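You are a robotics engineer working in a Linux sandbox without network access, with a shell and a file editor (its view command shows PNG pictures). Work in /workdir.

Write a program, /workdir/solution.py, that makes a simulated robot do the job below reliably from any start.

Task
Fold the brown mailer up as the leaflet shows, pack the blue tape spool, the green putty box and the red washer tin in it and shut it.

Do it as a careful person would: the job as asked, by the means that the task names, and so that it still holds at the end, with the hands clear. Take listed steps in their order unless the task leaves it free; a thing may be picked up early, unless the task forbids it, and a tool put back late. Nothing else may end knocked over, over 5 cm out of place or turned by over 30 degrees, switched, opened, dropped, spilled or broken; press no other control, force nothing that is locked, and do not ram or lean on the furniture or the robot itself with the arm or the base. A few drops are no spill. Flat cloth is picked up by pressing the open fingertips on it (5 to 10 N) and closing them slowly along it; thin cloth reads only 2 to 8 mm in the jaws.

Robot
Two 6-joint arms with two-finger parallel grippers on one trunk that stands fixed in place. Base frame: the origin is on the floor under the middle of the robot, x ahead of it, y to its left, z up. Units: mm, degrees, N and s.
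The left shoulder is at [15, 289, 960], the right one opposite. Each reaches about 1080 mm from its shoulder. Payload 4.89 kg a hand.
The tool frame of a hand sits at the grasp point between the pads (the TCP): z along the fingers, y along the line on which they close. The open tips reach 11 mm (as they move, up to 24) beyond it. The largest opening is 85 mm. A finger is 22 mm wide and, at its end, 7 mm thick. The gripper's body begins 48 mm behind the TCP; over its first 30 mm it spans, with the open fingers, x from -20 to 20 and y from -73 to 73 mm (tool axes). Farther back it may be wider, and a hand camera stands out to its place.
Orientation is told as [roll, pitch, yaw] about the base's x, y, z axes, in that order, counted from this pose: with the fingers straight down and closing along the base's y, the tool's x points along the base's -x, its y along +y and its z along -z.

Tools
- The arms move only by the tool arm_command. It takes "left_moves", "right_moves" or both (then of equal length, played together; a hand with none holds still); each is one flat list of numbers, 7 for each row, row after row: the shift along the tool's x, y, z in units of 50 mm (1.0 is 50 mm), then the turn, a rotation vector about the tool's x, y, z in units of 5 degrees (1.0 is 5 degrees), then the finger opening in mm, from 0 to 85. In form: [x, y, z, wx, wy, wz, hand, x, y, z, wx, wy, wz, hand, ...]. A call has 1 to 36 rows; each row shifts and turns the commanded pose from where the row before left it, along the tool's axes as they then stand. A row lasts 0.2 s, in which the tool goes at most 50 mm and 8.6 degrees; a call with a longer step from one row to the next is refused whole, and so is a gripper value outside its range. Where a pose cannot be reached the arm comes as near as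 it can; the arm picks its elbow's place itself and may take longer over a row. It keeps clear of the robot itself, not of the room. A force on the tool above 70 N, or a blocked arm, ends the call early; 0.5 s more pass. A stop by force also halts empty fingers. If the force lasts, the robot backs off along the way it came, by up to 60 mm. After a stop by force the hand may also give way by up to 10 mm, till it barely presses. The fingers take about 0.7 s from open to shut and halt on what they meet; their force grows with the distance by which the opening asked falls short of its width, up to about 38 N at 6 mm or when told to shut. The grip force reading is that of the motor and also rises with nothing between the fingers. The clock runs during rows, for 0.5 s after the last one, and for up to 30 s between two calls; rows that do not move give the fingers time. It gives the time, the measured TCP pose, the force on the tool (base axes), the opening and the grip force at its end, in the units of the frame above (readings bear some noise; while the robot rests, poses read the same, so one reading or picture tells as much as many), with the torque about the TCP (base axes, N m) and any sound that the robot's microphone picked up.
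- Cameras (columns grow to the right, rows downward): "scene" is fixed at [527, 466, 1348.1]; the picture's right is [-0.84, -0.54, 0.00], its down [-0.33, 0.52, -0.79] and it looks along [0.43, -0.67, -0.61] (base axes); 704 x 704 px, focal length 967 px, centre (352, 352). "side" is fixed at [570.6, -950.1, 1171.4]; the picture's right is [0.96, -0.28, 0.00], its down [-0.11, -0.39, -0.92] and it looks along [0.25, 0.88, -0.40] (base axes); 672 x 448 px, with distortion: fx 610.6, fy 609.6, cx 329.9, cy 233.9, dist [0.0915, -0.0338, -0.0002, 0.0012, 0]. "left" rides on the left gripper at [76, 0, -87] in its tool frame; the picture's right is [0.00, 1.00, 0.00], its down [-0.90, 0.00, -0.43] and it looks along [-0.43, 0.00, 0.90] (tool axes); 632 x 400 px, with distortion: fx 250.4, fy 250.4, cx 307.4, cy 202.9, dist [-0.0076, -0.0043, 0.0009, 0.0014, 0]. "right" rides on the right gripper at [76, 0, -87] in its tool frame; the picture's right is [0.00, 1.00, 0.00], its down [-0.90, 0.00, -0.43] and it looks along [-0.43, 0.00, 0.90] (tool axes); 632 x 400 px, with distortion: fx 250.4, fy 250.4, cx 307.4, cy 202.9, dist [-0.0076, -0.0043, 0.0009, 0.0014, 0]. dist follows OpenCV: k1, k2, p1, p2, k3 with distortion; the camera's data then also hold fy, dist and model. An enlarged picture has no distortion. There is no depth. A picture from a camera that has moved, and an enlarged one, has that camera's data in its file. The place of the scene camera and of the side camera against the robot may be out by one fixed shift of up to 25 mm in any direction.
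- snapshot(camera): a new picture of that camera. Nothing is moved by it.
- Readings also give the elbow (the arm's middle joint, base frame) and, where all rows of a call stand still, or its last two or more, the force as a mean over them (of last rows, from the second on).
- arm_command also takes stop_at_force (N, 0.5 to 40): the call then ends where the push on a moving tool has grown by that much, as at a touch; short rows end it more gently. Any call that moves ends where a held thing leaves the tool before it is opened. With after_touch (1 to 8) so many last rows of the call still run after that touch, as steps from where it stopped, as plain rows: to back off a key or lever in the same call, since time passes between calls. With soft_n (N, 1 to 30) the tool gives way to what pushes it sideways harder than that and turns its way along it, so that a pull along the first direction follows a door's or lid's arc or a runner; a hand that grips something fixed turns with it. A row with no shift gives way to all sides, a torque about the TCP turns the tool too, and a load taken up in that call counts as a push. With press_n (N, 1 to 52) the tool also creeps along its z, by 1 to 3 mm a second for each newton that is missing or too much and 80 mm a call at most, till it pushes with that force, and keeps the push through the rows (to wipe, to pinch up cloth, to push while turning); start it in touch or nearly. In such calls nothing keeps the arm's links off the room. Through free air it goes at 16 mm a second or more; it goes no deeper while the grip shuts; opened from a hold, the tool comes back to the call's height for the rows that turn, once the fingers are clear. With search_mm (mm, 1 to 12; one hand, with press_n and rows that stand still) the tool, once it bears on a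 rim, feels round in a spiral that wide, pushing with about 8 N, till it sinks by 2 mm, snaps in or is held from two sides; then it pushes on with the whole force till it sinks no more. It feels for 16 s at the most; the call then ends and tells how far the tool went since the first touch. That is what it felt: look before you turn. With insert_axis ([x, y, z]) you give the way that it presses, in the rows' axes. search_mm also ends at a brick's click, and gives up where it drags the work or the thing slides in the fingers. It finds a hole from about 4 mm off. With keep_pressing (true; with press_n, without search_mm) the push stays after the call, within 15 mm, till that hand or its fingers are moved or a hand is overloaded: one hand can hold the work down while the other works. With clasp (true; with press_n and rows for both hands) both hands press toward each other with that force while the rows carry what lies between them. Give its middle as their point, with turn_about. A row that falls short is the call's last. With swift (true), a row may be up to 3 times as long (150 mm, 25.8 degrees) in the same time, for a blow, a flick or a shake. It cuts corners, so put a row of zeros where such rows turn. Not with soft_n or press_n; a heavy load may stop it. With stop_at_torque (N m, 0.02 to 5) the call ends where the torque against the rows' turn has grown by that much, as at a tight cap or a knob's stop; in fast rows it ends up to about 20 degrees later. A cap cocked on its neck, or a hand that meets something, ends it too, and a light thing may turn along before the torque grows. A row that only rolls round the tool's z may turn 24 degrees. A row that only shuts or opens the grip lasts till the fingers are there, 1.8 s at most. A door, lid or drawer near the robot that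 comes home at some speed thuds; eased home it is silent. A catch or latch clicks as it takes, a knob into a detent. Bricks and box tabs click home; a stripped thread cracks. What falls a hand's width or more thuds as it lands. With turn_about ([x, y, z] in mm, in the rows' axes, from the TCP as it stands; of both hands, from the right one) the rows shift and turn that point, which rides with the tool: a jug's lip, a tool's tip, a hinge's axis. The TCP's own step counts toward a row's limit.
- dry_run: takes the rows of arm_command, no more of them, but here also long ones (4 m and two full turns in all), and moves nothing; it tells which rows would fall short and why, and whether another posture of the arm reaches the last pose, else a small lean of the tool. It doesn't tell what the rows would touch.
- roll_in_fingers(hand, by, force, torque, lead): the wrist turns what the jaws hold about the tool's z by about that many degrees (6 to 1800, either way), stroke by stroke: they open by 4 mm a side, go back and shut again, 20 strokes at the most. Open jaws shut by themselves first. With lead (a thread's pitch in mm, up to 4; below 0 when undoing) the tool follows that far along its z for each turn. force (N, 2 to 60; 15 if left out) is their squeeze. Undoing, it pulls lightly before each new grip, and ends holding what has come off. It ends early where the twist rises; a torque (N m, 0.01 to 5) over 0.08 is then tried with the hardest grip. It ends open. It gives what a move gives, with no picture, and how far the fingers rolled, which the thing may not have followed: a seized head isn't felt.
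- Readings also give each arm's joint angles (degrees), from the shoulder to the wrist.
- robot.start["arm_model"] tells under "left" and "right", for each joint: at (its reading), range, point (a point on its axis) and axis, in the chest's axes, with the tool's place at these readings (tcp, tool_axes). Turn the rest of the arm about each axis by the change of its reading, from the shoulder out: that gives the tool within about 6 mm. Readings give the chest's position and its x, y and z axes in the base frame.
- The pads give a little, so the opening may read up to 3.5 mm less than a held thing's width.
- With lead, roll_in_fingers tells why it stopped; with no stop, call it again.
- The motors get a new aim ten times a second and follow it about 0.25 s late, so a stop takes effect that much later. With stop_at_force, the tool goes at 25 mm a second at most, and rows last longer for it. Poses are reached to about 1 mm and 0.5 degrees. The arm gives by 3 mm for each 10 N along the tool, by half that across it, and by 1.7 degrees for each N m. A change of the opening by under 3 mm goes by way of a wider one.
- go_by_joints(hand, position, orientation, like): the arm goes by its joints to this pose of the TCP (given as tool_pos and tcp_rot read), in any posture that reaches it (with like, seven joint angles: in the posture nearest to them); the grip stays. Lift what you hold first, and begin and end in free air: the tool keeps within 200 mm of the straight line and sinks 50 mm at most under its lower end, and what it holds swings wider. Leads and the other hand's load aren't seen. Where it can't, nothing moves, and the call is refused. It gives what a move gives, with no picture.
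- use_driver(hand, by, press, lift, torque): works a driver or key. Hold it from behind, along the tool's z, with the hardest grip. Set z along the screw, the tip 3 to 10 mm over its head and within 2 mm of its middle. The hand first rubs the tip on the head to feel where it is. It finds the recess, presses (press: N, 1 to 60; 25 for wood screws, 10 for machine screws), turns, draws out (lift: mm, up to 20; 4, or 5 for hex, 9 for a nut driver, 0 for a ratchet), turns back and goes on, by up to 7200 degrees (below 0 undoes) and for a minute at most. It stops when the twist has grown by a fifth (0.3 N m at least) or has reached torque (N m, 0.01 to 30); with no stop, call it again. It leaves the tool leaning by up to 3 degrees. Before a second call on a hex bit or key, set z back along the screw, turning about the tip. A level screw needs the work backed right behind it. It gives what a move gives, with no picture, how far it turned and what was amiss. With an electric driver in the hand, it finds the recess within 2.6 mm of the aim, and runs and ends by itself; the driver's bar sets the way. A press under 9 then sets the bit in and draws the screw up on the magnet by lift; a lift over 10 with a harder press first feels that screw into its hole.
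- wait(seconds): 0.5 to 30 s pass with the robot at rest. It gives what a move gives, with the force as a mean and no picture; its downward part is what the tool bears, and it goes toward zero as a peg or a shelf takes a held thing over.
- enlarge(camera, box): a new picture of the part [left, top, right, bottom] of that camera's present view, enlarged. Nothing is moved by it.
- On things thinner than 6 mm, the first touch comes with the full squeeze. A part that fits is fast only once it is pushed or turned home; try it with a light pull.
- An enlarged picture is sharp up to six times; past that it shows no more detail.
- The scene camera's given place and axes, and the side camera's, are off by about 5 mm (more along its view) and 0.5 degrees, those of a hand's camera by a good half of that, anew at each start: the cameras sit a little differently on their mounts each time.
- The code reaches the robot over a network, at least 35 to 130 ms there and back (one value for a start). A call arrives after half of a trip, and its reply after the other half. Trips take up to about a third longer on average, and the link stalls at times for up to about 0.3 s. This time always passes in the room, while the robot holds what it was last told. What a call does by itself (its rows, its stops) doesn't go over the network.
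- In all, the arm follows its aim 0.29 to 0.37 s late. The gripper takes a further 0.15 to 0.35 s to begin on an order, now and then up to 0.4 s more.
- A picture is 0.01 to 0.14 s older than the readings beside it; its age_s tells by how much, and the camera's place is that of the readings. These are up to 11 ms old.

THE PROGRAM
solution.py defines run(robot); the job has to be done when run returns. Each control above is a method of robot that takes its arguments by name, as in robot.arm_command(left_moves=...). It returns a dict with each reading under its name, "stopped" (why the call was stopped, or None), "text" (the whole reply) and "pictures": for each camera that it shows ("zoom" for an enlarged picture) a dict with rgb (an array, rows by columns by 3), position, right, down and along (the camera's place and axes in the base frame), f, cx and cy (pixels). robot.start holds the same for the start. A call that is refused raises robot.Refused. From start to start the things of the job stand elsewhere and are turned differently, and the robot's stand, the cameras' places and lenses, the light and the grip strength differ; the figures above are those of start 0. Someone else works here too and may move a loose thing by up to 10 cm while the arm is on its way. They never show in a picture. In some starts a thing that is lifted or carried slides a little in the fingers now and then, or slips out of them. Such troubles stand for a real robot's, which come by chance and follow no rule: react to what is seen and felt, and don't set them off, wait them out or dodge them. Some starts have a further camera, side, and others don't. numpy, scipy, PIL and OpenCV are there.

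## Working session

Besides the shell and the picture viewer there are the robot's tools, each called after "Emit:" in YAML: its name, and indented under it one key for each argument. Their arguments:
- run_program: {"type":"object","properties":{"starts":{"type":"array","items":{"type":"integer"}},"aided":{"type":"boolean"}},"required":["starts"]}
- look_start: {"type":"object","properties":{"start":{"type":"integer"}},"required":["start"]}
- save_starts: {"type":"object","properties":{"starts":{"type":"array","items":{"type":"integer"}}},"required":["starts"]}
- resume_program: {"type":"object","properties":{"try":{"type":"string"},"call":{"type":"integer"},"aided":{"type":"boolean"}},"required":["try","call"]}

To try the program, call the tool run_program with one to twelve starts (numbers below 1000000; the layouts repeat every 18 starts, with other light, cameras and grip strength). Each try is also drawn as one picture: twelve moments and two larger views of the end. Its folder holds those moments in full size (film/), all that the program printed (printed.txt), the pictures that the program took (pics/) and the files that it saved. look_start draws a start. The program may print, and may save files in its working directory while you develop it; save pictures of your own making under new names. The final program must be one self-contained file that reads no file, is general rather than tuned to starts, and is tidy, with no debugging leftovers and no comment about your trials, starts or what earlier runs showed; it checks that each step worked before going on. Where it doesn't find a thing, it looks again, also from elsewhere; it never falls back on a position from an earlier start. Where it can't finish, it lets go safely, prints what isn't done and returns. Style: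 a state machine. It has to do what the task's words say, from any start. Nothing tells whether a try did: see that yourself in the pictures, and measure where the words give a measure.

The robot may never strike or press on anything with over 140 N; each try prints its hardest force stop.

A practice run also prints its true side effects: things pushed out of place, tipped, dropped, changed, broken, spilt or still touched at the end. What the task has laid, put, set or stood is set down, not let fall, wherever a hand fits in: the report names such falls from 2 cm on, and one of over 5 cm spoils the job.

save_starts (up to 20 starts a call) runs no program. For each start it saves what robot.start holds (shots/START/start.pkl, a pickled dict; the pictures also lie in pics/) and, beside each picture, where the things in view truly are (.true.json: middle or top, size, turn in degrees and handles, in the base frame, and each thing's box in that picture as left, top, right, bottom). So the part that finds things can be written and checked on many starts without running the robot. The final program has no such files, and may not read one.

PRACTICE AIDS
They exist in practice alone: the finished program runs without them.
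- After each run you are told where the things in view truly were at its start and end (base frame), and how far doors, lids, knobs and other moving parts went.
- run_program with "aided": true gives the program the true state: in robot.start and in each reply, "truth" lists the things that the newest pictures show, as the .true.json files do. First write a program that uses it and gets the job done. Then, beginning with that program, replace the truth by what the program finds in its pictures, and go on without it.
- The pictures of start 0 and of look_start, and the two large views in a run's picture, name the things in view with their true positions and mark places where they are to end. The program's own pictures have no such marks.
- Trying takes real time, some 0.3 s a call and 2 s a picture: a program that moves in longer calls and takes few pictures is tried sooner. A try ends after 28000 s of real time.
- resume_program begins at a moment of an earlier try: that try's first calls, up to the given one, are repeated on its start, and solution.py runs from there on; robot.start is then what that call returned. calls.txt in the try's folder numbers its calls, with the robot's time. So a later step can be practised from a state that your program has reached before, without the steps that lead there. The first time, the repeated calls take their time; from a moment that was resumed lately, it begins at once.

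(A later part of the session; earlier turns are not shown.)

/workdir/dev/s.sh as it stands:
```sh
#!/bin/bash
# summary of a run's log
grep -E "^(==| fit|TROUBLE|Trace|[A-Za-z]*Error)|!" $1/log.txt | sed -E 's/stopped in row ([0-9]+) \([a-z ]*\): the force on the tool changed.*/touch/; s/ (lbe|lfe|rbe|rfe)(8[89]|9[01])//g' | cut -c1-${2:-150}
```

```bash
cd /workdir; sed -n 346,700p src/5_job.py
```

```text
            self.go(side, *[wall_tip(side, 75, z, 0, 30) for z in (10, 75)], *[wall_tip(side, 87.5, 75, 0)] * 2)
            self.go(side, wall_tip(side, 87.5, depth, 0), step=5)
            self.go(side, wall_tip(side, 87.5, 80, 0))
            if self.arms.clicks > clicks:
                break
            self.go(side, *[wall_tip(side, 54, 100, 10, 50)] * 3, inner_push(side, 120))
        else:
            raise Trouble("the side wall's tabs do not click")
        self.model.update({(name, side): 90 for name in ("outer", "rim", "inner", "front ear", "back ear")})
        self.inspect(side, angles={"back": 2, "lid": 2})

    def left_wall(self):
        self.hold_front(RIGHT)
        R = turn(Z, -10) @ rolled(LEFT, 55)
        self.go(LEFT, *[tips_at(vec(x, y, 110), R) for x, y in ((20, 190), (110, 190), (110, 80))])
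        self.go(LEFT, tips_at(vec(52, 80, 110), R), tips_at(vec(80, 80, 110), R), step=6)
        self.go(LEFT, tips_at(vec(90, 190, 110), R))
        self.roll_wall(LEFT, front_hold(RIGHT, UPRIGHT))
        return "right_wall"

    def right_wall(self):
        self.pinch(LEFT, wall_hold(LEFT), 30, 80)
        self.hand_over(LEFT)
        self.inspect(RIGHT, angles={"back": 2, "lid": 2, "front": 3})
        self.roll_wall(RIGHT, wall_hold(LEFT))
        self.hand_over(None)
        return "pack"

    # ---- packing

    def inspect_box(self, *sides, angles=()):
        """Like inspect, once the side walls keep the front and back walls nearly upright."""
        self.model.update(front=86, back=87)
        self.inspect(*sides, angles={"front": 0.7, "back": 0.7, "lid": 2, **dict(angles)})

    def look_inside(self):
        """Sees what lies where in the box; a thing hidden under the others still counts as packed."""
        self.inspect_box(LEFT, RIGHT, angles={("wing", side): 6 for side in HAND})
        views = self.look_from({RIGHT: self.frame * looking(vec(-30, 0, 340), pitch=12)})
        self.go(RIGHT, lookout(RIGHT))
        self.note_things(views)
        seen = contents(views[0], self.model)
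        hidden = {name: cells for name, cells in self.packed.items() if union(seen)[cells].mean() > 0.6}
        self.packed = {**hidden, **seen}

    def find(self, thing):
        """Looks where the thing was last seen, and then all over the table."""
        spots = [vec(900, 100, 0), vec(900, -380, 0), vec(720, 120, 0), vec(720, -400, 0), vec(980, -60, 0),
                 vec(980, -260, 0), vec(900, 280, 0)]
        last = self.places.pop(thing.name, None)
        for spot in ([last.p] if last else []) + spots:
            side = self.side_of(spot)
            ray = (spot - ARM_BASE[side]) * vec(1, 1, 0)
            eye = ARM_BASE[side] + unit(ray) * min(np.linalg.norm(ray) - 90, 730) + (self.model["table"] + 345) * Z
            views = self.look_from({side: looking(eye, bearing(ray), 0), -side: self.frame * lookout(-side).shift(y=-side * 80)})
            self.note_things(views)
            if thing.name in self.places:
                return self.places[thing.name]
        raise Trouble(f"the {thing.name} is not to be seen")

    def side_of(self, point):
        return LEFT if self.frame.local(point)[1] > 0 else RIGHT

    def is_free(self, pose, thing):
        """Whether a hand there keeps off the box and the other things."""
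        balls = [((0, y, 0), 14) for y in (-pose.w / 2 - 4, pose.w / 2 + 4)] + HAND_BALLS
        centres = Frame(pose.p, pose.R).point(np.array([centre for centre, _ in balls], float))
        radii = vec(*(radius for _, radius in balls))
        local = self.frame.local(centres)
        gaps = [np.linalg.norm(local - np.clip(local, *block), axis=1) - radii for block in BOX_BLOCKS]
        for name, seen in self.places.items():
            if name != thing.name:
                spine = turn(Z, seen.yaw) @ X * (seen.size[0] - seen.size[1]) / 2
                gaps += [np.linalg.norm(centres - seen.p - end * spine - 18 * Z, axis=1) - radii - seen.size[1] / 2
                         for end in (-1, 0, 1)]
        return np.min(gaps) > 0

    def choose(self, thing, poses_for):
        """The first hand and pose, of those that poses_for(side, heading) offers, that is free and in reach."""
        place = self.places[thing.name].p
        for side in (self.side_of(place), -self.side_of(place)):
            for pose in poses_for(bearing(place - ARM_BASE[side])):
                way = [pose.back(110), pose]
                if all(self.is_free(step, thing) for step in way) and self.arms.reaches(side, way + [pose.shift(z=30)]):
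                    return side, pose
        return None, None

    def close_look(self, side, thing, pose):
        """Looks at the thing from just before it, and moves the pose along with it; None if it is gone."""
        before = self.places[thing.name]
        self.arms.move({side: [pose.back(110).jaws(85), pose.back(50).jaws(85)]})
        self.arms.settle(side)
        for seen in sightings(self.view(side), thing, self.model):
            twist = wrap(seen.yaw - before.yaw, 180) * (seen.size[0] != seen.size[1])
            if np.linalg.norm(seen.p - before.p) < 20 and abs(twist) < 20 and seen.size == before.size:
                self.places[thing.name] = seen
                return Frame(seen.p, turn(Z, twist)) * pose.shift(*-before.p)
        self.arms.move({side: [pose.back(110).jaws(85), pose.back(230).jaws(85)]})
        return None

    def draw_near(self, thing):
        """Slides a thing that cannot be gripped where it lies toward the arm, under a fingertip."""
        seen = self.places[thing.name]
        side, pose = self.choose(thing, lambda heading: [
            pad_corner_at(seen.p + seen.size[2] * Z, lean, heading + swing)
            for lean in (20, 32, 42) for swing in (0, -35, 35, -70, 70)])
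        if side is None:
            raise Trouble(f"the {thing.name} is out of reach")
        pose = self.close_look(side, thing, pose)
        if pose is None:
            return
        ray = (seen.p - ARM_BASE[side]) * vec(1, 1, 0)
        goal = self.frame.local(seen.p - unit(ray) * max(np.linalg.norm(ray) - 860, 40))
        goal[1] = side * max(side * goal[1], 170 if goal[0] > 150 else 215)
        shift = (self.frame.point(goal) - seen.p) * vec(1, 1, 0)
        self.press({side: pose}, 6, above=25)
        there = self.arms.aim[side].shift(*shift)
        self.arms.move({side: [there]}, step=10)
        self.arms.move({side: [there.shift(z=60), there.shift(z=230).jaws(85)]}, exact=False)
        self.places[thing.name] = seen._replace(p=seen.p + shift)

    def pack(self):
        """Looks into the box and picks what is to be done next."""
        self.look_inside()
        self.waiting = [thing for thing in THINGS if thing.name not in self.packed]
        for name, cells in self.packed.items():
            in_the_way = np.sum(cells & KEPT_CLEAR) > 8
            if self.nudges[name] < 4 and (in_the_way or self.waiting and self.side_push(name)):
                self.nudged = name
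                self.nudges[name] += 1
                return "draw_in" if in_the_way else "make_room"
        if self.waiting:
            return "pick"
        return "wings" if min(self.model["wing", side] for side in HAND) < 75 else "flap"

    def side_push(self, name):
        """The fingers' way to push a packed thing toward the nearer side wall, if there is need and room."""
        x, y, _ = BOX_CELLS[self.packed[name]].T
        side = LEFT if y.mean() > 0 else RIGHT
        behind, travel = np.min(side * y), 71 - np.max(side * y)
        start = tips_at(vec(np.clip(x.mean() + 3, -22, 28), side * (behind - 19), THICKNESS + 8), leaning(LEAN))
        lane = footprint((np.ptp(x), 200), x.mean(), side * (behind + 100)) | footprint((36, 14), *start.p[:2])
        if travel < 8 or np.any(lane & union(self.packed) & ~self.packed[name]):
            return []
        return [start, start.shift(y=side * (travel + 7)), start.shift(y=side * travel)]

    def make_room(self):
        """Pushes a packed thing to the side, where the open hand could not have set it."""
        start, *push = self.side_push(self.nudged)
        self.go(RIGHT, start.shift(-40, 0, 180), start.shift(z=70))
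        self.arms.settle(RIGHT)
        self.go(RIGHT, start.shift(z=35))
        if not self.go(RIGHT, start, step=4, touch=3):
            self.go(RIGHT, *push, step=4)
        return self.leave_box(RIGHT)

    def draw_in(self):
        """Slides a packed thing, under a fingertip, away from where the flap and the wings come down."""
        covered = self.packed[self.nudged]
        cells, astray = BOX_CELLS[covered], BOX_CELLS[covered & KEPT_CLEAR]
        shifts = np.clip(astray, (-40, -73, 0), (60, 73, 60)) - astray
        shift = 1.5 * (shifts.max(axis=0) + shifts.min(axis=0))
        spot = np.clip((2 * cells.mean(axis=0) + astray.mean(axis=0)) / 3, (-34, -62, 0), (30, 62, 60))
        finger = pad_corner_at(spot, LEAN, 0)
        self.go(RIGHT, finger.shift(-40, 0, 170))
        self.press({RIGHT: self.frame * finger.shift(z=14)}, 8, above=50, below=22)
        self.arms.move({RIGHT: [self.arms.aim[RIGHT].shift(*self.frame.R @ shift)]}, step=3)
        return self.leave_box(RIGHT)

    def leave_box(self, side):
        there = self.arms.aim[side]
        self.arms.move({side: [there.shift(z=70), there.shift(x=-40, z=200)]})
        return "pack"

    def pick(self):
        thing = self.waiting[0]
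        seen = self.find(thing)

        def grips(heading):
            if seen.size[0] == seen.size[1]:
                yaws = [heading + swing for swing in (0, -30, 30, -60, 60, -90, 90)]
            else:
                yaws = sorted((heading + wrap(seen.yaw + flip - heading) for flip in (0, 180)), key=lambda yaw: abs(yaw - heading))
            return [grip_at(seen.p, seen.size, yaw, 14) for yaw in yaws if abs(yaw - heading) < 115]

        side, pose = self.choose(thing, grips)
        if side is None:
            self.draw_near(thing)
            return "pick"
        pose = self.close_look(side, thing, pose)
        if pose is None:
            return "pick"
        self.arms.move({side: [pose.back(35)] * 3})
        if not self.arms.move({side: [pose]}, step=5, touch=6):
            self.arms.move({side: [pose.jaws(0)] * 3 + [pose.jaws(0).shift(z=28)]}, step=10)
        if abs(self.arms.width(side) - seen.size[1]) > 5:
            self.arms.move({side: [pose.shift(z=28).jaws(85), pose.back(230).jaws(85)]}, exact=False)
            return "pick"
        self.carrier, self.trail = side, [self.arms.aim[side]]
        return "put_in"

    def put_back(self):
        """Takes the carried thing back the way it came and sets it down on the table."""
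        side, self.carrier = self.carrier, None
        self.arms.move({side: self.trail[::-1]}, step=20, exact=False)
        self.arms.move({side: [self.trail[0].shift(z=-35)]}, step=3, touch=3, exact=False)

    def landing(self, thing, size):
        """A clear spot that the open hand can serve, near the thing's slot; failing that, one on top of the others."""
        xs, ys = range(size[0] // 2 - 40, 50 - size[0] // 2, 3), range(size[1] // 2 - 45, 46 - size[1] // 2, 3)
        taken = union(self.packed)
        room = np.minimum(cv2.distanceTransform(np.uint8(~taken), cv2.DIST_L2, 5), 30)
        prints = {spot: footprint(size, *spot) for spot in [thing.slot] + [(x, y) for x in xs for y in ys]}
        scores = {spot: room[cells].min() - 0.3 * np.hypot(*np.subtract(spot, thing.slot))
                  for spot, cells in prints.items() if not taken[cells].any()}
        if scores:
            return max(scores, key=scores.get), False
        return max(prints, key=lambda spot: taken[prints[spot]].sum()), True

    def has_slipped(self, side, thing):
        """Whether the thing has left the fingers; it is then looked for under the hand."""
        seen = self.places[thing.name]
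        if self.arms.width(side) > seen.size[1] - 6:
            return False
        self.places[thing.name] = seen._replace(p=self.arms.aim[side].p)
        self.carrier = None
        return True

    def put_in(self):
        """Carries the thing low round the lid, over the side wall, and sets it down in the box."""
        thing, side = self.waiting[0], self.carrier
        size = self.places[thing.name].size
        spot, on_top = self.landing(thing, size)
        down = grip_at(vec(*spot, THICKNESS), size, 0, 0).jaws(0)
        x, y, z = self.frame.local(self.arms.aim[side].p)
        for point in (vec(x, side * max(side * y, 215), z), vec(down.p[0], side * 215, z),
                      vec(down.p[0], side * 175, down.p[2] + 70), down.p + 70 * Z):
            self.go(side, down._replace(p=point), step=20)
            if self.has_slipped(side, thing):
                self.arms.move({side: [self.arms.aim[side].shift(z=190)]}, exact=False)
                return "pack"
            self.trail.append(self.arms.aim[side])
        self.arms.settle(side)
        if not self.go(side, down.shift(z=25), step=5, touch=3):
            self.go(side, down.shift(z=-5), step=2, touch=3)
        if self.has_slipped(side, thing):
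            return self.leave_box(side)
        height = self.frame.local(self.arms.measured(side).p)[2] - down.p[2]
        if height > (26 if on_top or thing.name in self.put_back_once else 13):
            self.put_back_once.add(thing.name)
            raise Trouble(f"the {thing.name} does not go down into the box")
        self.carrier = None
        self.arms.move({side: [self.arms.aim[side].jaws(size[1] + 7)] * 4})
        del self.places[thing.name]
        return self.leave_box(side)

    # ---- shutting

    def wings(self):
        """Folds each lid wing forward while the other hand steadies the lid by its flap."""
        for side in HAND:
            self.inspect_box(side, -side)
            self.go(-side, flap_hold(-side, 0).back(110).jaws(40))
            self.pinch(-side, flap_hold(-side, 0), 40)
            self.fold_tab(side, 1, vec(56, side * 82.4, 118), 45, 153, 6)
            self.release(-side, 40, 110)
            self.model["wing", side] = 90
        return "pack"

    def flap(self):
        """The left hand holds the box from now on; the right one creases the tuck flap."""
        self.go(LEFT, tips_at(vec(-30, 120, 240), DOWN, 30), corner_hold(LEFT).shift(-20, 0, 90).jaws(30))
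        self.pinch(LEFT, corner_hold(LEFT), 30, 50)

        def hold(angle):
            return flap_hold(RIGHT, angle, 40, 0)

        self.go(RIGHT, hold(0).shift(0, -60, 90).jaws(40))
        self.pinch(RIGHT, hold(0), 40)
        self.go(RIGHT, *map(hold, sweep(0, 92)))
        self.arms.wait(5)
        self.go(RIGHT, *map(hold, sweep(92, 52)))
        self.release(RIGHT, 30, 50)
        self.model["flap"] = 51
        self.arms.move({RIGHT: [self.arms.aim[RIGHT].shift(z=40).jaws(85)]})
        return "shut"

    def shut(self):
        """Tips the lid forward, squeezes the flap in under it, steers it behind the front wall and presses."""
        def push(lid):
            return lid_push(lid, np.interp(lid, [0, 30], [14, 22]), 0, 85)

        self.go(RIGHT, push(-12).shift(z=70))
        self.arms.settle(RIGHT)
        self.go(RIGHT, *map(push, sweep(-12, 30, 5)), *[lid_push(32, 22, tilt, 85) for tilt in sweep(0, -36, 6)])
        self.go(RIGHT, *[lid_push(32, 22, -36, opening) for opening in (75, 65, 56, 56)], step=4)
        self.go(RIGHT, *[lid_and_flap(32, flap, 56) for flap in sweep(50, 90, 5)])
        self.go(RIGHT, *[lid_and_flap(32, 114, 43)] * 3, step=3)
        self.release(LEFT, 24, 90)
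        for lid in (40, 50, 58, 63, 68):
            self.go(RIGHT, lid_and_flap(lid - 5, 114, 43), lid_and_flap(lid, 114, 43), step=5)
        self.go(RIGHT, lid_push(69, 38, 28, 56), lid_push(70, 38, 0, 56), step=3)
        self.go(RIGHT, *[lid_push(lid, 38, 0, 56) for lid in (78, 86, 92)], step=4)
        self.arms.wait(8)
        self.arms.move({RIGHT: [self.arms.aim[RIGHT].shift(z=90)]})
        self.model.update(lid=90, flap=88)
        self.inspect_box(LEFT, RIGHT, angles={"lid": 6})
        if self.model["lid"] < 82:
            raise Trouble("the lid does not stay shut")
        return "done"


def run(robot):
    job = Job(robot)
    state, visits = "survey", Counter()
    while state != "done":
        visits[state] += 1
        if visits[state] > VISITS.get(state, 3):
            return job.give_up(job.failed if state == "recover" else state)
        try:
            state = getattr(job, state)()
        except (Trouble, robot.Refused) as trouble:
            print(f"{state}: {trouble}")
            if state != "recover":
                job.failed = state
            state = "recover"
    print("The mailer is folded, packed and shut.")
```

```bash
cd /workdir; cat dev/build.py; ls dev; ls runs | tail -30; cat dev/vis.py
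```

```text
"""build.py [final] [stop=STATE] [resume=runs/x/state_NNN.pkl] [start=STATE] [halt=0] [extra=file]"""
import sys,glob,base64,re
a=dict(x.split('=') if '=' in x else (x,1) for x in sys.argv[1:])
src=''.join(open(f).read() for f in sorted(glob.glob('/workdir/src/*.py')))
if 'final' not in a:
    states=sorted(set(re.findall(r'def (\w+)\(self\):',src))&set(re.findall(r'"(\w+)"',src)))
    states=[s for s in states if s not in('frame','width')]
    r='pickle.loads(base64.b64decode(%r))'%base64.b64encode(open(glob.glob(a['resume'])[0],'rb').read()) if 'resume' in a else 'None'
    if 'extra' in a: src+='\n'+open(a['extra']).read()
    src+='\nimport pickle, base64\nSTATES=%r\nSTOP=%r\nSTART=%r\nHALT=%s\nRESUME=%s\n'%(states,a.get('stop'),a.get('start'),a.get('halt','1'),r)+open('/workdir/dev/harness.py').read()
compile(src,'solution.py','exec'); open('/workdir/solution.py','w').write(src)
build.py
e1.py
e10.py
e11.py
e12.py
e13.py
e14.py
e15.py
e16.py
e17.py
e18.py
e19.py
e2.py
e20.py
e21.py
e22.py
e23.py
e24.py
e3.py
e4.py
e5.py
e6.py
e7.py
e8.py
e9.py
ed.py
harness.py
l.sh
last.sh
lib.py
mk.sh
model.py
mont.py
press.sh
rect.py
s.sh
t1.py
t10.py
t11.py
t12.py
t13.py
t14.py
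t15.py
t16.py
t17.py
t18.py
t2.py
t20.py
t21.py
t22.py
t23.py
t24.py
t25.py
t3.py
t4.py
t5.py
t6.py
t7.py
t8.py
t9.py
vis.py
x1.py
x2.py
x3.py
x_tabs.py
044_start31
044_start32
044_start35
045_start32
045_start36
045_start39
045_start40
045_start41
045_start43
045_start44
045_start46
045_start47
045_start51
045_start52
046_start46
047_start46
048_start46
049_start46
050_start39
050_start43
050_start46
050_start55
050_start56
050_start60
050_start63
050_start66
050_start67
050_start68
050_start71
050_start72
import json,glob,sys,time,pickle
exec(''.join(open(f).read() for f in sorted(glob.glob('/workdir/src/[12]*.py'))))
np.set_printoptions(precision=1, suppress=True, linewidth=200)
def pic(f):
    c=json.load(open(f.replace('.png','.json'))); c['rgb']=cv2.imread(f)[:,:,::-1].copy(); return c
def truth(k):
    return {t['name']:t for f in glob.glob(f'/workdir/shots/{k%18}/pics/*.true.json') for t in json.load(open(f))['things']}
def overlay(p,view,model,s=2):
    im=cv2.resize(p['rgb'][:,:,::-1],None,fx=s,fy=s,interpolation=cv2.INTER_CUBIC)
    P=view.project(mailer_outline(model)[0],model)
    for q in P[1]: cv2.circle(im,tuple(np.int32((q+.5)*s)),0,(255,0,0),-1)
    face,idx,n,found,_=view.edge_matches(model,3)
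    for q,r in zip(found,P[face,idx]): cv2.circle(im,tuple(np.int32((q+.5)*s)),1,(0,255,0) if np.linalg.norm(q-r)<1.5 else (0,0,255),-1)
    return im
def fitcase(d,n):
    model,spread,m,white,k,T=pickle.load(open(f'{d}/fit_{n:03d}.pkl','rb'))
    fs=shots(d,n)[-k:]
    ps=[pic(f) for f in fs]; vs=[View(p,s,model,white[s]) for p,f in zip(ps,fs) for s in [LEFT if 'left' in f.split('/')[-1] else RIGHT]]
    return ps,vs,model,spread,m,T
def sheet(ims,cols,out='/workdir/m.png'):
    while len(ims)%cols: ims.append(ims[0]*0)
    cv2.imwrite(out,np.vstack([np.hstack(ims[i:i+cols]) for i in range(0,len(ims),cols)]))
def shots(d,n):
    calls=[int(l.split()[0]) for l in open(d+'/calls.txt') if 'snapshot' in l]; fs=[f for f in sorted(glob.glob(d+'/pics/*.png')) if not f.split('/')[-1].startswith('000')]
    return [f for c,f in zip(calls[-len(fs):],fs) if c<=n]
```

```bash
cd /workdir; cat dev/harness.py; cat dev/ed.py; for s in 68; do echo "#### $s"; bash dev/s.sh runs/050_start$s 190 | sed -n '/== take_floor/,$p' | head -60; done
```

```text
# ================= development harness
import pickle, base64, traceback, time
_log = open('log.txt', 'a')
def log(*a): _log.write(' '.join(str(x) for x in a) + '\n'); _log.flush()
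np.set_printoptions(precision=1, suppress=True, linewidth=200)
def short(k): return k if isinstance(k, str) else ('l' if k[1] > 0 else 'r') + ''.join(w[0] for w in k[0].split())
class Proxy:
    def __init__(s, r, n): s.r = r; s.Refused = r.Refused; s.start = r.start; s.n = n; s.T = {}; s.t = 0; s.take(r.start)
    def take(s, o):
        s.t = o.get('t', s.t)
        if 'truth' in o: s.now = {t['name'].replace('brown mailer ', ''): t for t in o['truth']}; s.T.update(s.now)
    def __getattr__(s, name):
        def call(**kw):
            o = getattr(s.r, name)(**kw); s.n += 1; s.take(o)
            if name in ('arm_command', 'wait'):
                extra = [l for l in o['text'].split('\n') if 'heard' in l or 'short by' in l] + ([o['stopped'][:70]] if o['stopped'] else [])
                hs = [h for h in HAND.values() if h + '_moves' in kw] or list(HAND.values())
                log('  .', s.n, *[f"{h[0]}{np.int32(np.round(o[h + '_tool_pos'])).tolist()} F{np.int32(np.round(o[h + '_ft_force'])).tolist()} w{o[h + '_width']}{' g%.0f' % o[h + '_grasp_force'] if o[h + '_grasp_force'] > 8 else ''}".replace(', ', ',') for h in hs], s.brief(), *(['!'] + extra if extra else []))
            return o
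        return call
    def brief(s):
        if 'brown mailer' not in s.T: return ''
        m = s.T['brown mailer']
        return 'T %d,%d,%d y%d t%d ' % (*m['centre'], wrap(m['yaw'] + 90), m['tilt']) + ' '.join(''.join(w[0] for w in n.split()) + '%.0f' % t['now'] for n, t in sorted(s.T.items()) if abs(t.get('now', 0)) >= 3 and not (n[:4] in ('left', 'righ') and abs(t['now'] - 90) < 4))
_fit = fit_mailer
def fit_mailer(views, model, spread):
    m, q = _fit(views, model, spread); R = JOB.robot; e = ''
    if 'brown mailer' in R.T:
        t = R.T['brown mailer']; e = 'err ' + str(vec(m['x'] - t['centre'][0], m['y'] - t['centre'][1], wrap(m['yaw'] - t['yaw'] - 90)))
    log(' fit', R.n, ''.join(HAND[v.side][0] for v in views), 'q%.2f' % q, ' '.join('%s=%.1f' % (short(k), m[k]) for k in spread), e)
    pickle.dump((model, spread, m, JOB.white, len(views), R.T), open('fit_%03d.pkl' % R.n, 'wb'))
    return m, q
_sight = sightings
def sightings(view, thing, model):
    f = _sight(view, thing, model); R = JOB.robot; t = R.T.get(thing.name)
    if f: log(' see', R.n, HAND[view.side][0], thing.colour, *['%.2f %s %.0f%s' % (x.misfit, x.p[:2], x.yaw, '' if x.size == thing.size else ' ODD') for x in f], *(['true', t['centre'], t['yaw'], t['tilt']] if t else []))
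    return f
def wrap_state(name):
    f = getattr(Job, name)
    def g(self):
        R = self.robot
        log('==', name, 'call', R.n, 't', R.t, R.brief())
        d = {k: v for k, v in self.__dict__.items() if k not in ('robot', 'arms')}
        d['places'] = {k: tuple(v) for k, v in d['places'].items()}; d['waiting'] = [t.name for t in d.get('waiting',[])]
        d['trail'] = [tuple(p) for p in d['trail']]; pickle.dump((name, R.n, d, {k: tuple(v) for k, v in self.arms.aim.items()}, self.arms.clicks), open('state_%03d.pkl' % R.n, 'wb'))
        if name in ('pack', 'done') and R.T: log(' items', *[(t.colour, np.int32(np.round(self.frame.local(vec(*R.T[t.name]['centre'])))).tolist(), R.T[t.name]['tilt']) for t in THINGS if t.name in R.T])
        if name == STOP: raise SystemExit
        try: return f(self)
        except Trouble as e:
            log('TROUBLE', name, e)
            if HALT: raise SystemExit
            raise
    setattr(Job, name, g)
for _n in STATES: 
    if hasattr(Job, _n): wrap_state(_n)
_init = Job.__init__; _run = run
def _job_init(self, robot):
    global JOB
    _init(self, robot); JOB = self
    if RESUME:
        name, n, d, aim, clicks = RESUME; self.__dict__.update(d); self.arms.aim = {k: Pose(*v) for k, v in aim.items()}; self.arms.clicks = clicks
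        self.places = {k: Sighting(*v) for k, v in d['places'].items()}
        self.waiting = [t for t in THINGS if t.name in d.get('waiting', [])]; self.trail = [Pose(*p) for p in d.get('trail', [])]
        self.survey = lambda: (self.__dict__.pop('survey'), START or name)[1]
Job.__init__ = _job_init
def run(robot):
    try: _run(Proxy(robot, RESUME[1] if RESUME else 0))
    except SystemExit: pass
    except Exception: log(traceback.format_exc())
    log('== end', JOB.robot.n, JOB.robot.t, JOB.robot.brief(), 'edge', JOB.edge, 'table', JOB.model['table'], 'mounts', vec(*(JOB.model['mount', s, i] for s in HAND for i in range(6))))
def sub(f,*pairs):
    f='/workdir/src/'+f; s=open(f).read()
    for a,b in pairs:
        if isinstance(a,tuple):
            assert s.count(a[0])==1,(f,a[0],s.count(a[0])); i=s.index(a[0]); j=s.index(a[1],i) if a[1] else len(s); s=s[:i]+b+s[j:]
        else:
            assert s.count(a)==1,(f,a,s.count(a)); s=s.replace(a,b)
    open(f,'w').write(s)
#### 68
== take_floor call 107 t 178.8 T 599,-174,722 y0 t0 
 fit 112 r q0.52 x=601.3 y=-175.0 yaw=-0.0 err [ 0.3 -1.  -0. ]
 fit 112 r q0.52 x=601.4 y=-175.1 yaw=-0.0 err [ 0.4 -1.1 -0. ]
== back_wall call 112 t 190.6 T 601,-174,722 y0 t0 
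 fit 123 r q0.51 x=604.5 y=-176.5 yaw=-1.3 back=89.5 lid=1.4 flap=-0.3 err [ 1.5 -0.5 -0.3]
 fit 123 r q0.52 x=604.5 y=-176.8 yaw=-1.4 back=89.6 lid=1.3 flap=-0.6 err [ 1.5 -0.8 -0.4]
== front_wall call 123 t 227.4 T 603,-176,722 y-1 t0 bw90 lbe-23 rbe-18
== slide_back call 126 t 237.0 T 605,-177,722 y-2 t0 bw84 fw89 lbe-23 rbe-18
== right_ears call 127 t 240.5 T 691,-165,722 y0 t0 bw84 fw89 lbe-23 rbe-18
 fit 129 r q0.68 x=692.3 y=-165.3 yaw=-0.3 back=83.5 lid=0.7 err [ 1.3 -0.3 -0.3]
 fit 137 r q0.60 x=691.4 y=-165.7 yaw=-0.2 back=78.9 lid=0.2 rfe=88.0 rbe=87.6 err [ 0.4 -0.7 -0.2]
== left_ears call 137 t 275.6 T 691,-165,722 y0 t0 bw79 fw89 lbe-23
 fit 143 l q0.68 x=691.7 y=-166.4 yaw=-0.3 back=79.4 lid=0.6 err [ 0.7 -0.4 -0.3]
 fit 151 l q0.58 x=691.4 y=-166.7 yaw=-0.4 back=84.6 lid=1.8 lfe=88.0 lbe=88.0 err [-0.6 -0.7 -0.4]
== left_wall call 151 t 323.8 T 692,-166,722 y0 t0 bw86 fw88 lbe-23
  . 186 l[694,-80,805] F[0,1,20] w0.0 g10 T 694,-167,722 y-1 t1 bw68 fw89 lbe-20 ! heard: click, click
 fit 189 l q0.45 x=692.0 y=-166.3 yaw=-0.4 back=84.6 lid=1.8 err [-0.  -0.3 -0.4]
 fit 189 l q0.26 x=699.0 y=-165.7 yaw=4.8 back=83.7 lid=1.7 err [7.  0.3 4.8]
== right_wall call 189 t 398.7 T 692,-166,723 y0 t1 bw68 fw89 lbe-24
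 fit 194 r q0.64 x=693.8 y=-165.2 yaw=-1.0 back=83.9 lid=1.3 front=88.0 err [1.8 1.8 0. ]
  . 203 r[693,-243,764] F[1,0,2] w53.5 T 692,-168,723 y-1 t1 bw67 fw87 lbe-25 riw102 rwt37 ! stopped in row 2 (right hand): the held thing left the tool; the comma
  . 205 r[692,-245,762] F[0,2,2] w54.7 T 692,-171,723 y-1 t1 bw67 fw87 lbe-25 riw103 rwt36 ! stopped in row 1 (right hand): the held thing left the tool; the comma
  . 207 r[692,-249,764] F[0,2,4] w53.6 T 691,-174,723 y-1 t1 bw67 fw87 lbe-25 riw104 rwt35 ! stopped in row 1 (right hand): the held thing left the tool; the comma
  . 209 r[692,-251,764] F[0,2,2] w53.6 T 691,-176,723 y-1 t1 bw67 fw87 lbe-25 riw105 rwt35 ! stopped in row 1 (right hand): the held thing left the tool; the comma
TROUBLE right_wall the side wall's tabs do not click
== recover call 246 t 523.5 T 691,-175,723 y-1 t1 bw71 fw85 lbe-26 rfe94 riw103 row24 rwt47
== right_wall call 250 t 530.5 T 690,-188,723 y-1 t1 bw67 fw84 lbe-26 riw63 row37 rwt30
TROUBLE right_wall the card is not between the fingers
== recover call 252 t 534.3 T 690,-193,731 y-3 t5 bw69 fw84 lbe-18 riw63 row37 rwt30
== right_wall call 256 t 541.5 T 688,-192,723 y-2 t1 bw68 fw84 lbe-23 riw63 row37 rwt30
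TROUBLE right_wall the card is not between the fingers
== recover call 258 t 546.2 T 688,-199,723 y-2 t1 bw68 fw84 lbe-25 riw63 row37 rwt30
== end 262 553.5 T 688,-199,723 y-2 t1 bw68 fw84 lbe-25 riw63 row37 rwt30 edge 569.9 table 719.708696284493 mounts [-1.5  0.5  0.9  0.1 -0.2  0.   0.1  2.2  1.1  0.1  0.  -0.2]
```

```bash
cd /workdir; sed -n '/== right_ears/,/== left_wall/p' runs/050_start68/log.txt | cut -c1-170; for s in 60 66; do echo "#### $s"; sed -n '/== right_ears/,/== left_wall/p' runs/050_start$s/log.txt | cut -c1-170; done
```

```text
== right_ears call 127 t 240.5 T 691,-165,722 y0 t0 bw84 fw89 lbe-23 rbe-18
  . 128 r[678,-379,961] F[0,0,0] w84.9 T 691,-165,722 y0 t0 bw84 fw89 lbe-23 rbe-18
 fit 129 r q0.68 x=692.3 y=-165.3 yaw=-0.3 back=83.5 lid=0.7 err [ 1.3 -0.3 -0.3]
  . 130 r[666,-240,762] F[1,0,-1] w0.1 g16 T 691,-165,721 y0 t0 bw84 fw89 lbe-23 rbe-18 rfe150
  . 131 l[636,-120,771] F[0,1,3] w3.3 g16 r[666,-240,762] F[1,0,1] w0.1 g16 T 691,-165,721 y0 t0 bw84 fw89 lbe-23 rbe-18 rfe150
  . 132 r[660,-329,833] F[-1,0,-1] w0.1 g16 T 691,-165,721 y0 t0 bw84 fw89 lbe-23 rbe-18
  . 133 r[720,-246,752] F[0,-1,1] w0.1 g16 T 691,-165,722 y0 t0 bw84 fw89 lbe-23 rbe152
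  . 134 l[636,-121,771] F[0,0,3] w2.7 g15 r[720,-246,752] F[0,1,2] w0.1 g17 T 691,-165,722 y0 t0 bw78 fw89 lbe-23 rbe150
  . 135 r[721,-358,808] F[0,0,1] w0.1 g16 T 691,-165,722 y0 t0 bw79 fw89 lbe-23
  . 136 r[680,-380,961] F[0,0,0] w85.2 T 691,-165,721 y0 t0 bw79 fw89 lbe-23
 fit 137 r q0.60 x=691.4 y=-165.7 yaw=-0.2 back=78.9 lid=0.2 rfe=88.0 rbe=87.6 err [ 0.4 -0.7 -0.2]
== left_ears call 137 t 275.6 T 691,-165,722 y0 t0 bw79 fw89 lbe-23
  . 138 r[636,-244,844] F[0,0,0] w23.8 T 691,-165,722 y0 t0 bw80 fw89 lbe-23
  . 139 r[636,-210,771] F[0,0,0] w3.2 g15 T 691,-165,721 y0 t0 bw80 fw89 lbe-23
  . 140 r[636,-210,771] F[0,-1,1] w3.2 g16 T 691,-165,721 y0 t0 bw80 fw89 lbe-23
  . 141 l[636,-91,834] F[1,0,0] w24.0 T 691,-166,722 y0 t0 bw80 fw88 lbe-23
  . 142 l[683,49,960] F[-1,0,0] w85.3 T 691,-166,722 y0 t0 bw80 fw88 lbe-23
 fit 143 l q0.68 x=691.7 y=-166.4 yaw=-0.3 back=79.4 lid=0.6 err [ 0.7 -0.4 -0.3]
  . 144 l[666,-92,760] F[1,1,0] w0.1 g15 T 692,-166,722 y0 t0 bw81 fw89 lbe-23 lfe153
  . 145 l[666,-92,760] F[1,0,0] w0.1 g15 r[637,-211,771] F[-1,0,2] w2.8 g15 T 692,-166,722 y0 t0 bw81 fw89 lbe-23 lfe153
  . 146 l[662,-4,831] F[0,0,0] w0.1 g14 T 692,-166,722 y0 t0 bw81 fw88 lbe-23
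  . 147 l[720,-87,750] F[0,0,1] w0.1 g14 T 692,-166,722 y0 t0 bw86 fw88 lbe-23
  . 148 l[720,-86,750] F[0,0,0] w0.1 g16 r[637,-211,771] F[0,0,0] w3.1 g15 T 692,-166,722 y0 t0 bw86 fw88 lbe-23
  . 149 l[724,26,808] F[0,0,0] w0.1 g15 T 692,-166,722 y0 t0 bw86 fw89 lbe-23
  . 150 l[684,47,961] F[0,0,0] w84.6 T 692,-166,722 y0 t0 bw86 fw88 lbe-23
 fit 151 l q0.58 x=691.4 y=-166.7 yaw=-0.4 back=84.6 lid=1.8 lfe=88.0 lbe=88.0 err [-0.6 -0.7 -0.4]
== left_wall call 151 t 323.8 T 692,-166,722 y0 t0 bw86 fw88 lbe-23
#### 60
== right_ears call 65 t 144.0 T 688,-166,722 y0 t0 bw83 fw90 lbe-24 rbe-18
  . 66 r[678,-377,961] F[1,0,0] w84.8 T 688,-166,722 y0 t0 bw83 fw89 lbe-24 rbe-18
 fit 67 r q0.59 x=687.4 y=-165.9 yaw=-0.5 back=87.8 lid=1.7 err [-0.6  0.1 -0.5]
  . 68 r[660,-239,760] F[1,0,0] w0.1 g27 T 689,-165,722 y0 t0 bw83 fw89 lbe-24 rbe-18 rfe156
  . 69 l[634,-119,773] F[-1,0,5] w3.0 g35 r[660,-239,760] F[0,0,0] w0.1 g27 T 689,-166,721 y0 t0 bw83 fw89 lbe-24 rbe-18 rfe156
  . 70 r[655,-329,835] F[-1,0,0] w0.1 g27 T 689,-166,721 y0 t0 bw83 fw89 lbe-24 rbe-18
  . 71 r[715,-245,752] F[-1,0,0] w0.1 g27 T 690,-165,722 y0 t0 bw85 fw89 lbe-24 rbe149
  . 72 l[635,-119,773] F[0,1,6] w2.8 g35 r[715,-245,752] F[-1,-1,0] w0.1 g27 T 690,-165,721 y0 t0 bw82 fw89 lbe-24 rbe147
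  . 73 r[716,-358,811] F[0,0,0] w0.1 g27 T 689,-165,722 y0 t0 bw82 fw89 lbe-24 rbe86
  . 74 r[676,-379,962] F[0,0,0] w85.1 T 689,-166,721 y0 t0 bw82 fw89 lbe-24 rbe86
 fit 75 r q0.51 x=688.1 y=-165.9 yaw=0.0 back=87.7 lid=1.9 rfe=88.0 rbe=87.6 err [-0.9  0.1  0. ]
 fit 75 r q0.52 x=688.1 y=-166.1 yaw=0.0 back=87.8 lid=2.0 rfe=88.0 rbe=87.7 err [-0.9 -0.1  0. ]
== left_ears call 75 t 178.8 T 689,-166,722 y0 t0 bw82 fw89 lbe-24 rbe86
  . 76 r[632,-242,845] F[0,1,1] w24.0 T 689,-166,722 y0 t0 bw82 fw89 lbe-24 rbe86
  . 77 r[635,-215,772] F[0,0,1] w2.9 g34 T 689,-166,722 y0 t0 bw82 fw89 lbe-24 rbe86
  . 78 r[635,-215,772] F[0,1,0] w2.9 g35 T 689,-166,722 y0 t0 bw82 fw89 lbe-24 rbe86
  . 79 l[635,-90,833] F[1,0,0] w23.7 T 689,-166,722 y0 t0 bw82 fw89 lbe-24 rbe86
  . 80 l[678,49,960] F[0,0,0] w85.2 T 689,-166,721 y0 t0 bw82 fw89 lbe-24 rbe86
 fit 81 l q0.60 x=688.1 y=-166.4 yaw=0.0 back=84.4 lid=1.6 err [-0.9 -0.4  0. ]
  . 82 l[661,-90,761] F[1,0,0] w0.0 g22 T 689,-166,721 y0 t0 bw83 fw89 lbe-24 lfe154 rbe86
  . 83 l[660,-90,761] F[2,0,-1] w0.0 g22 r[635,-215,772] F[-1,0,1] w3.0 g34 T 689,-166,722 y0 t0 bw83 fw89 lbe-24 lfe155 rbe86
  . 84 l[657,-5,833] F[0,1,0] w0.0 g22 T 689,-166,722 y0 t0 bw83 fw89 lbe-24 rbe86
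  . 85 l[716,-85,751] F[1,-1,0] w0.0 g22 T 689,-166,721 y0 t0 bw87 fw89 lbe-24 rbe86
  . 86 l[716,-85,751] F[0,0,1] w0.0 g22 r[635,-215,772] F[-2,1,5] w3.0 g35 T 689,-166,722 y0 t0 bw86 fw89 lbe-24 rbe86
  . 87 l[718,27,808] F[0,1,0] w0.0 g22 T 689,-166,722 y0 t0 bw86 fw89 lbe-24 rbe86
  . 88 l[678,50,962] F[0,1,-1] w84.9 T 689,-166,722 y0 t0 bw85 fw89 lbe-24 rbe86
 fit 89 l q0.59 x=688.3 y=-166.9 yaw=0.1 back=83.9 lid=1.9 lfe=88.0 lbe=88.0 err [-0.7 -0.9  0.1]
== left_wall call 89 t 225.4 T 689,-166,722 y0 t0 bw85 fw89 lbe-24 rbe86
#### 66
== right_ears call 65 t 147.2 T 689,-167,721 y0 t0 bw84 fw90 lbe-24 rbe-19
  . 66 r[678,-381,962] F[0,0,0] w85.6 T 691,-167,721 y0 t0 bw84 fw90 lbe-24 rbe-19
 fit 67 r q0.61 x=690.6 y=-165.7 yaw=-0.3 back=86.9 lid=2.7 err [-0.4  1.3 -0.3]
  . 68 r[662,-242,762] F[1,1,0] w0.2 g28 T 691,-166,722 y0 t0 bw84 fw90 lbe-24 rbe-19 rfe154
  . 69 l[636,-119,772] F[-2,1,9] w3.4 g34 r[662,-242,762] F[0,0,1] w0.2 g28 T 690,-166,722 y0 t0 bw83 fw90 lbe-24 rbe-19 rfe154
  . 70 r[658,-331,833] F[0,0,0] w0.2 g29 T 691,-166,722 y0 t0 bw83 fw90 lbe-24 rbe-19
  . 71 r[716,-248,752] F[-1,0,0] w0.2 g28 T 691,-165,722 y0 t0 bw84 fw90 lbe-24 rbe147
  . 72 l[637,-119,772] F[0,2,8] w3.0 g34 r[716,-248,752] F[-1,0,0] w0.2 g28 T 691,-165,722 y0 t0 bw80 fw90 lbe-24 rbe146
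  . 73 r[718,-361,809] F[0,0,0] w0.2 g28 T 691,-166,722 y0 t0 bw80 fw90 lbe-24 rbe85
  . 74 r[678,-381,962] F[0,0,0] w85.1 T 691,-166,722 y0 t0 bw80 fw90 lbe-24 rbe85
 fit 75 r q0.51 x=690.7 y=-165.7 yaw=-0.1 back=86.0 lid=2.6 rfe=88.0 rbe=87.6 err [-0.3  0.3 -0.1]
 fit 75 r q0.51 x=690.7 y=-165.7 yaw=-0.1 back=86.2 lid=2.6 rfe=88.0 rbe=87.6 err [-0.3  0.3 -0.1]
== left_ears call 75 t 183.6 T 691,-166,722 y0 t0 bw80 fw90 lbe-24 rbe85
  . 76 r[634,-245,844] F[0,0,0] w24.5 T 691,-166,722 y0 t0 bw80 fw90 lbe-24 rbe85
  . 77 r[636,-212,771] F[1,1,0] w2.8 g34 T 690,-166,722 y0 t0 bw80 fw90 lbe-24 rbe85
  . 78 r[636,-212,771] F[1,0,0] w2.8 g34 T 690,-166,722 y0 t0 bw80 fw90 lbe-24 rbe85
  . 79 l[636,-91,832] F[-1,0,1] w24.1 T 690,-166,722 y0 t0 bw80 fw89 lbe-24 rbe85
  . 80 l[684,48,959] F[0,-1,0] w85.2 T 690,-166,722 y0 t0 bw80 fw89 lbe-24 rbe85
 fit 81 l q0.63 x=690.4 y=-166.2 yaw=0.2 back=83.0 lid=2.2 err [ 0.4 -0.2  0.2]
  . 82 l[662,-91,762] F[0,0,-1] w0.0 g32 T 690,-166,722 y0 t0 bw81 fw89 lbe-24 lfe156 rbe85
  . 83 l[662,-91,762] F[0,0,0] w0.0 g31 r[636,-212,772] F[-2,-2,1] w2.6 g34 T 690,-166,722 y0 t0 bw81 fw89 lbe-24 lfe156 rbe85
  . 84 l[658,-2,834] F[0,-1,0] w0.0 g31 T 690,-166,722 y0 t0 bw81 fw89 lbe-24 rbe85
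  . 85 l[716,-85,751] F[0,0,0] w0.0 g31 T 690,-166,722 y0 t0 bw86 fw89 lbe-24 rbe85
  . 86 l[716,-85,751] F[0,1,0] w0.0 g31 r[636,-212,772] F[0,0,1] w3.1 g34 T 690,-166,722 y0 t0 bw85 fw89 lbe-24 rbe85
  . 87 l[719,28,808] F[0,0,-1] w0.0 g32 T 690,-166,722 y0 t0 bw85 fw89 lbe-24 rbe85
  . 88 l[678,50,962] F[0,0,0] w85.5 T 690,-166,722 y0 t0 bw85 fw89 lbe-24 rbe85
 fit 89 l q0.60 x=690.3 y=-167.2 yaw=-0.1 back=83.1 lid=2.2 lfe=88.0 lbe=88.0 err [ 0.3 -1.2 -0.1]
== left_wall call 89 t 230.6 T 690,-166,722 y0 t0 bw85 fw89 lbe-24 rbe85
```

```bash
cd /workdir; for s in 39 43 46 55 56 63 67 71 72; do echo "#### $s"; sed -n '/== left_ears/,/== left_wall/p' runs/050_start$s/log.txt | grep -v fit | sed -n '2p;10,11p' | cut -c1-170; done; ls runs/050_start66 runs/050_start66/pics | head -80
```

```text
#### 39
  . 76 r[645,-243,845] F[0,0,0] w24.0 T 701,-166,722 y0 t0 bw84 fw89 lbe-23
  . 85 l[731,-86,750] F[0,1,0] w0.0 g28 T 702,-167,722 y-1 t1 bw83 fw88 lbe151
  . 86 l[731,-86,751] F[-1,0,-1] w0.0 g28 r[647,-210,771] F[-1,0,2] w2.8 g30 T 702,-167,722 y-1 t1 bw80 fw88 lbe151
#### 43
  . 85 r[640,-246,844] F[0,0,0] w23.7 T 692,-167,721 y0 t0 bw84 fw89 lbe-24
  . 94 l[717,-88,752] F[-1,1,0] w0.0 g17 T 692,-168,722 y0 t0 bw84 fw88 lbe147
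  . 95 l[717,-88,752] F[-1,1,0] w0.0 g18 r[637,-213,773] F[1,0,2] w2.5 g17 T 692,-168,722 y0 t0 bw83 fw88 lbe147
#### 46
  . 67 r[644,-244,843] F[-1,0,0] w23.6 T 702,-165,722 y0 t0 bw84 fw89 lbe-23
  . 76 l[730,-85,751] F[-1,1,1] w0.0 g28 T 703,-166,722 y0 t0 bw84 fw89 lbe150
  . 77 l[730,-85,752] F[0,1,1] w0.0 g28 r[648,-210,772] F[1,-1,0] w2.6 g29 T 703,-166,722 y0 t0 bw84 fw89 lbe150
#### 55
  . 76 r[646,-244,845] F[0,0,0] w24.0 T 700,-166,721 y0 t0 bw85 fw89 lbe-23
  . 85 l[727,-86,752] F[-1,0,0] w0.1 g24 T 701,-166,722 y0 t0 bw84 fw89 lbe150
  . 86 l[727,-86,752] F[-1,1,0] w0.1 g24 r[646,-211,774] F[1,-1,2] w3.1 g29 T 701,-167,722 y0 t0 bw82 fw89 lbe149
#### 56
  . 84 r[634,-243,844] F[0,0,0] w24.6 T 692,-167,722 y0 t0 bw85 fw89 lbe-24
  . 93 l[720,-86,752] F[0,1,1] w0.0 g19 T 692,-167,722 y-1 t0 bw82 fw89 lbe151
  . 94 l[721,-86,752] F[-1,0,0] w0.0 g18 r[637,-209,772] F[0,0,1] w2.7 g19 T 692,-167,722 y-1 t0 bw80 fw89 lbe149
#### 63
  . 85 r[644,-246,844] F[0,-1,1] w24.0 T 701,-167,722 y0 t0 bw83 fw89 lbe-22
  . 94 l[727,-88,753] F[0,1,0] w0.0 g23 T 701,-168,722 y-1 t0 bw85 fw89 lbe147
  . 95 l[727,-88,753] F[0,1,-1] w0.0 g22 r[646,-214,770] F[1,-2,2] w3.0 g23 T 701,-168,722 y-1 t0 bw85 fw89 lbe147
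#### 67
  . 93 r[646,-247,849] F[0,0,-1] w24.5 T 701,-166,722 y0 t0 bw84 fw89 lbe-23
  . 102 l[728,-89,756] F[-1,4,-1] w0.0 g34 T 704,-168,722 y-1 t1 bw86 fw88 lbe146
  . 103 l[728,-89,755] F[0,3,0] w0.0 g34 r[648,-213,771] F[0,-3,1] w3.4 g36 T 704,-168,722 y-1 t1 bw86 fw88 lbe146
#### 71
  . 93 r[639,-246,844] F[-1,0,0] w24.5 T 691,-166,721 y0 t0 bw84 fw90 lbe-23 rbe85 rfe94
  . 102 l[717,-87,751] F[0,1,-1] w0.0 g27 T 691,-166,722 y0 t0 bw83 fw90 lbe150 rbe85 rfe94
  . 103 l[717,-87,751] F[-1,1,-1] w0.0 g26 r[637,-212,771] F[0,0,2] w2.9 g30 T 691,-166,722 y0 t0 bw82 fw90 lbe151 rbe85 rfe94
#### 72
  . 67 r[644,-243,842] F[0,0,0] w23.7 T 698,-167,722 y0 t0 bw84 fw89 lbe-22
  . 76 l[726,-87,751] F[-1,0,0] w0.1 g34 T 700,-168,722 y0 t1 bw82 fw88 lbe149
  . 77 l[726,-87,751] F[-1,1,0] w0.1 g34 r[645,-210,771] F[1,0,1] w2.6 g36 T 700,-168,722 y0 t1 bw82 fw88 lbe149
runs/050_start66:
calls.txt
film
film.png
fit_003.pkl
fit_017.pkl
fit_026.pkl
fit_044.pkl
fit_050.pkl
fit_061.pkl
fit_067.pkl
fit_075.pkl
fit_081.pkl
fit_089.pkl
fit_113.pkl
fit_118.pkl
fit_177.pkl
fit_238.pkl
log.txt
pics
printed.txt
solution.py
state_000.pkl
state_003.pkl
state_008.pkl
state_017.pkl
state_026.pkl
state_045.pkl
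state_050.pkl
state_061.pkl
state_064.pkl
state_065.pkl
state_075.pkl
state_089.pkl
state_113.pkl
state_169.pkl
state_173.pkl
state_230.pkl
state_234.pkl
state_246.pkl

runs/050_start66/pics:
000_left.json
000_left.png
000_right.json
000_right.png
000_scene.json
000_scene.png
000_side.json
000_side.png
002_left.json
002_left.png
003_right.json
003_right.png
020_left.json
020_left.png
021_right.json
021_right.png
031_left.json
031_left.png
032_right.json
032_right.png
036_left.json
036_left.png
038_left.json
038_left.png
041_left.json
041_left.png
043_left.json
043_left.png
047_right.json
047_right.png
049_right.json
049_right.png
052_right.json
052_right.png
054_right.json
054_right.png
062_right.json
062_right.png
```

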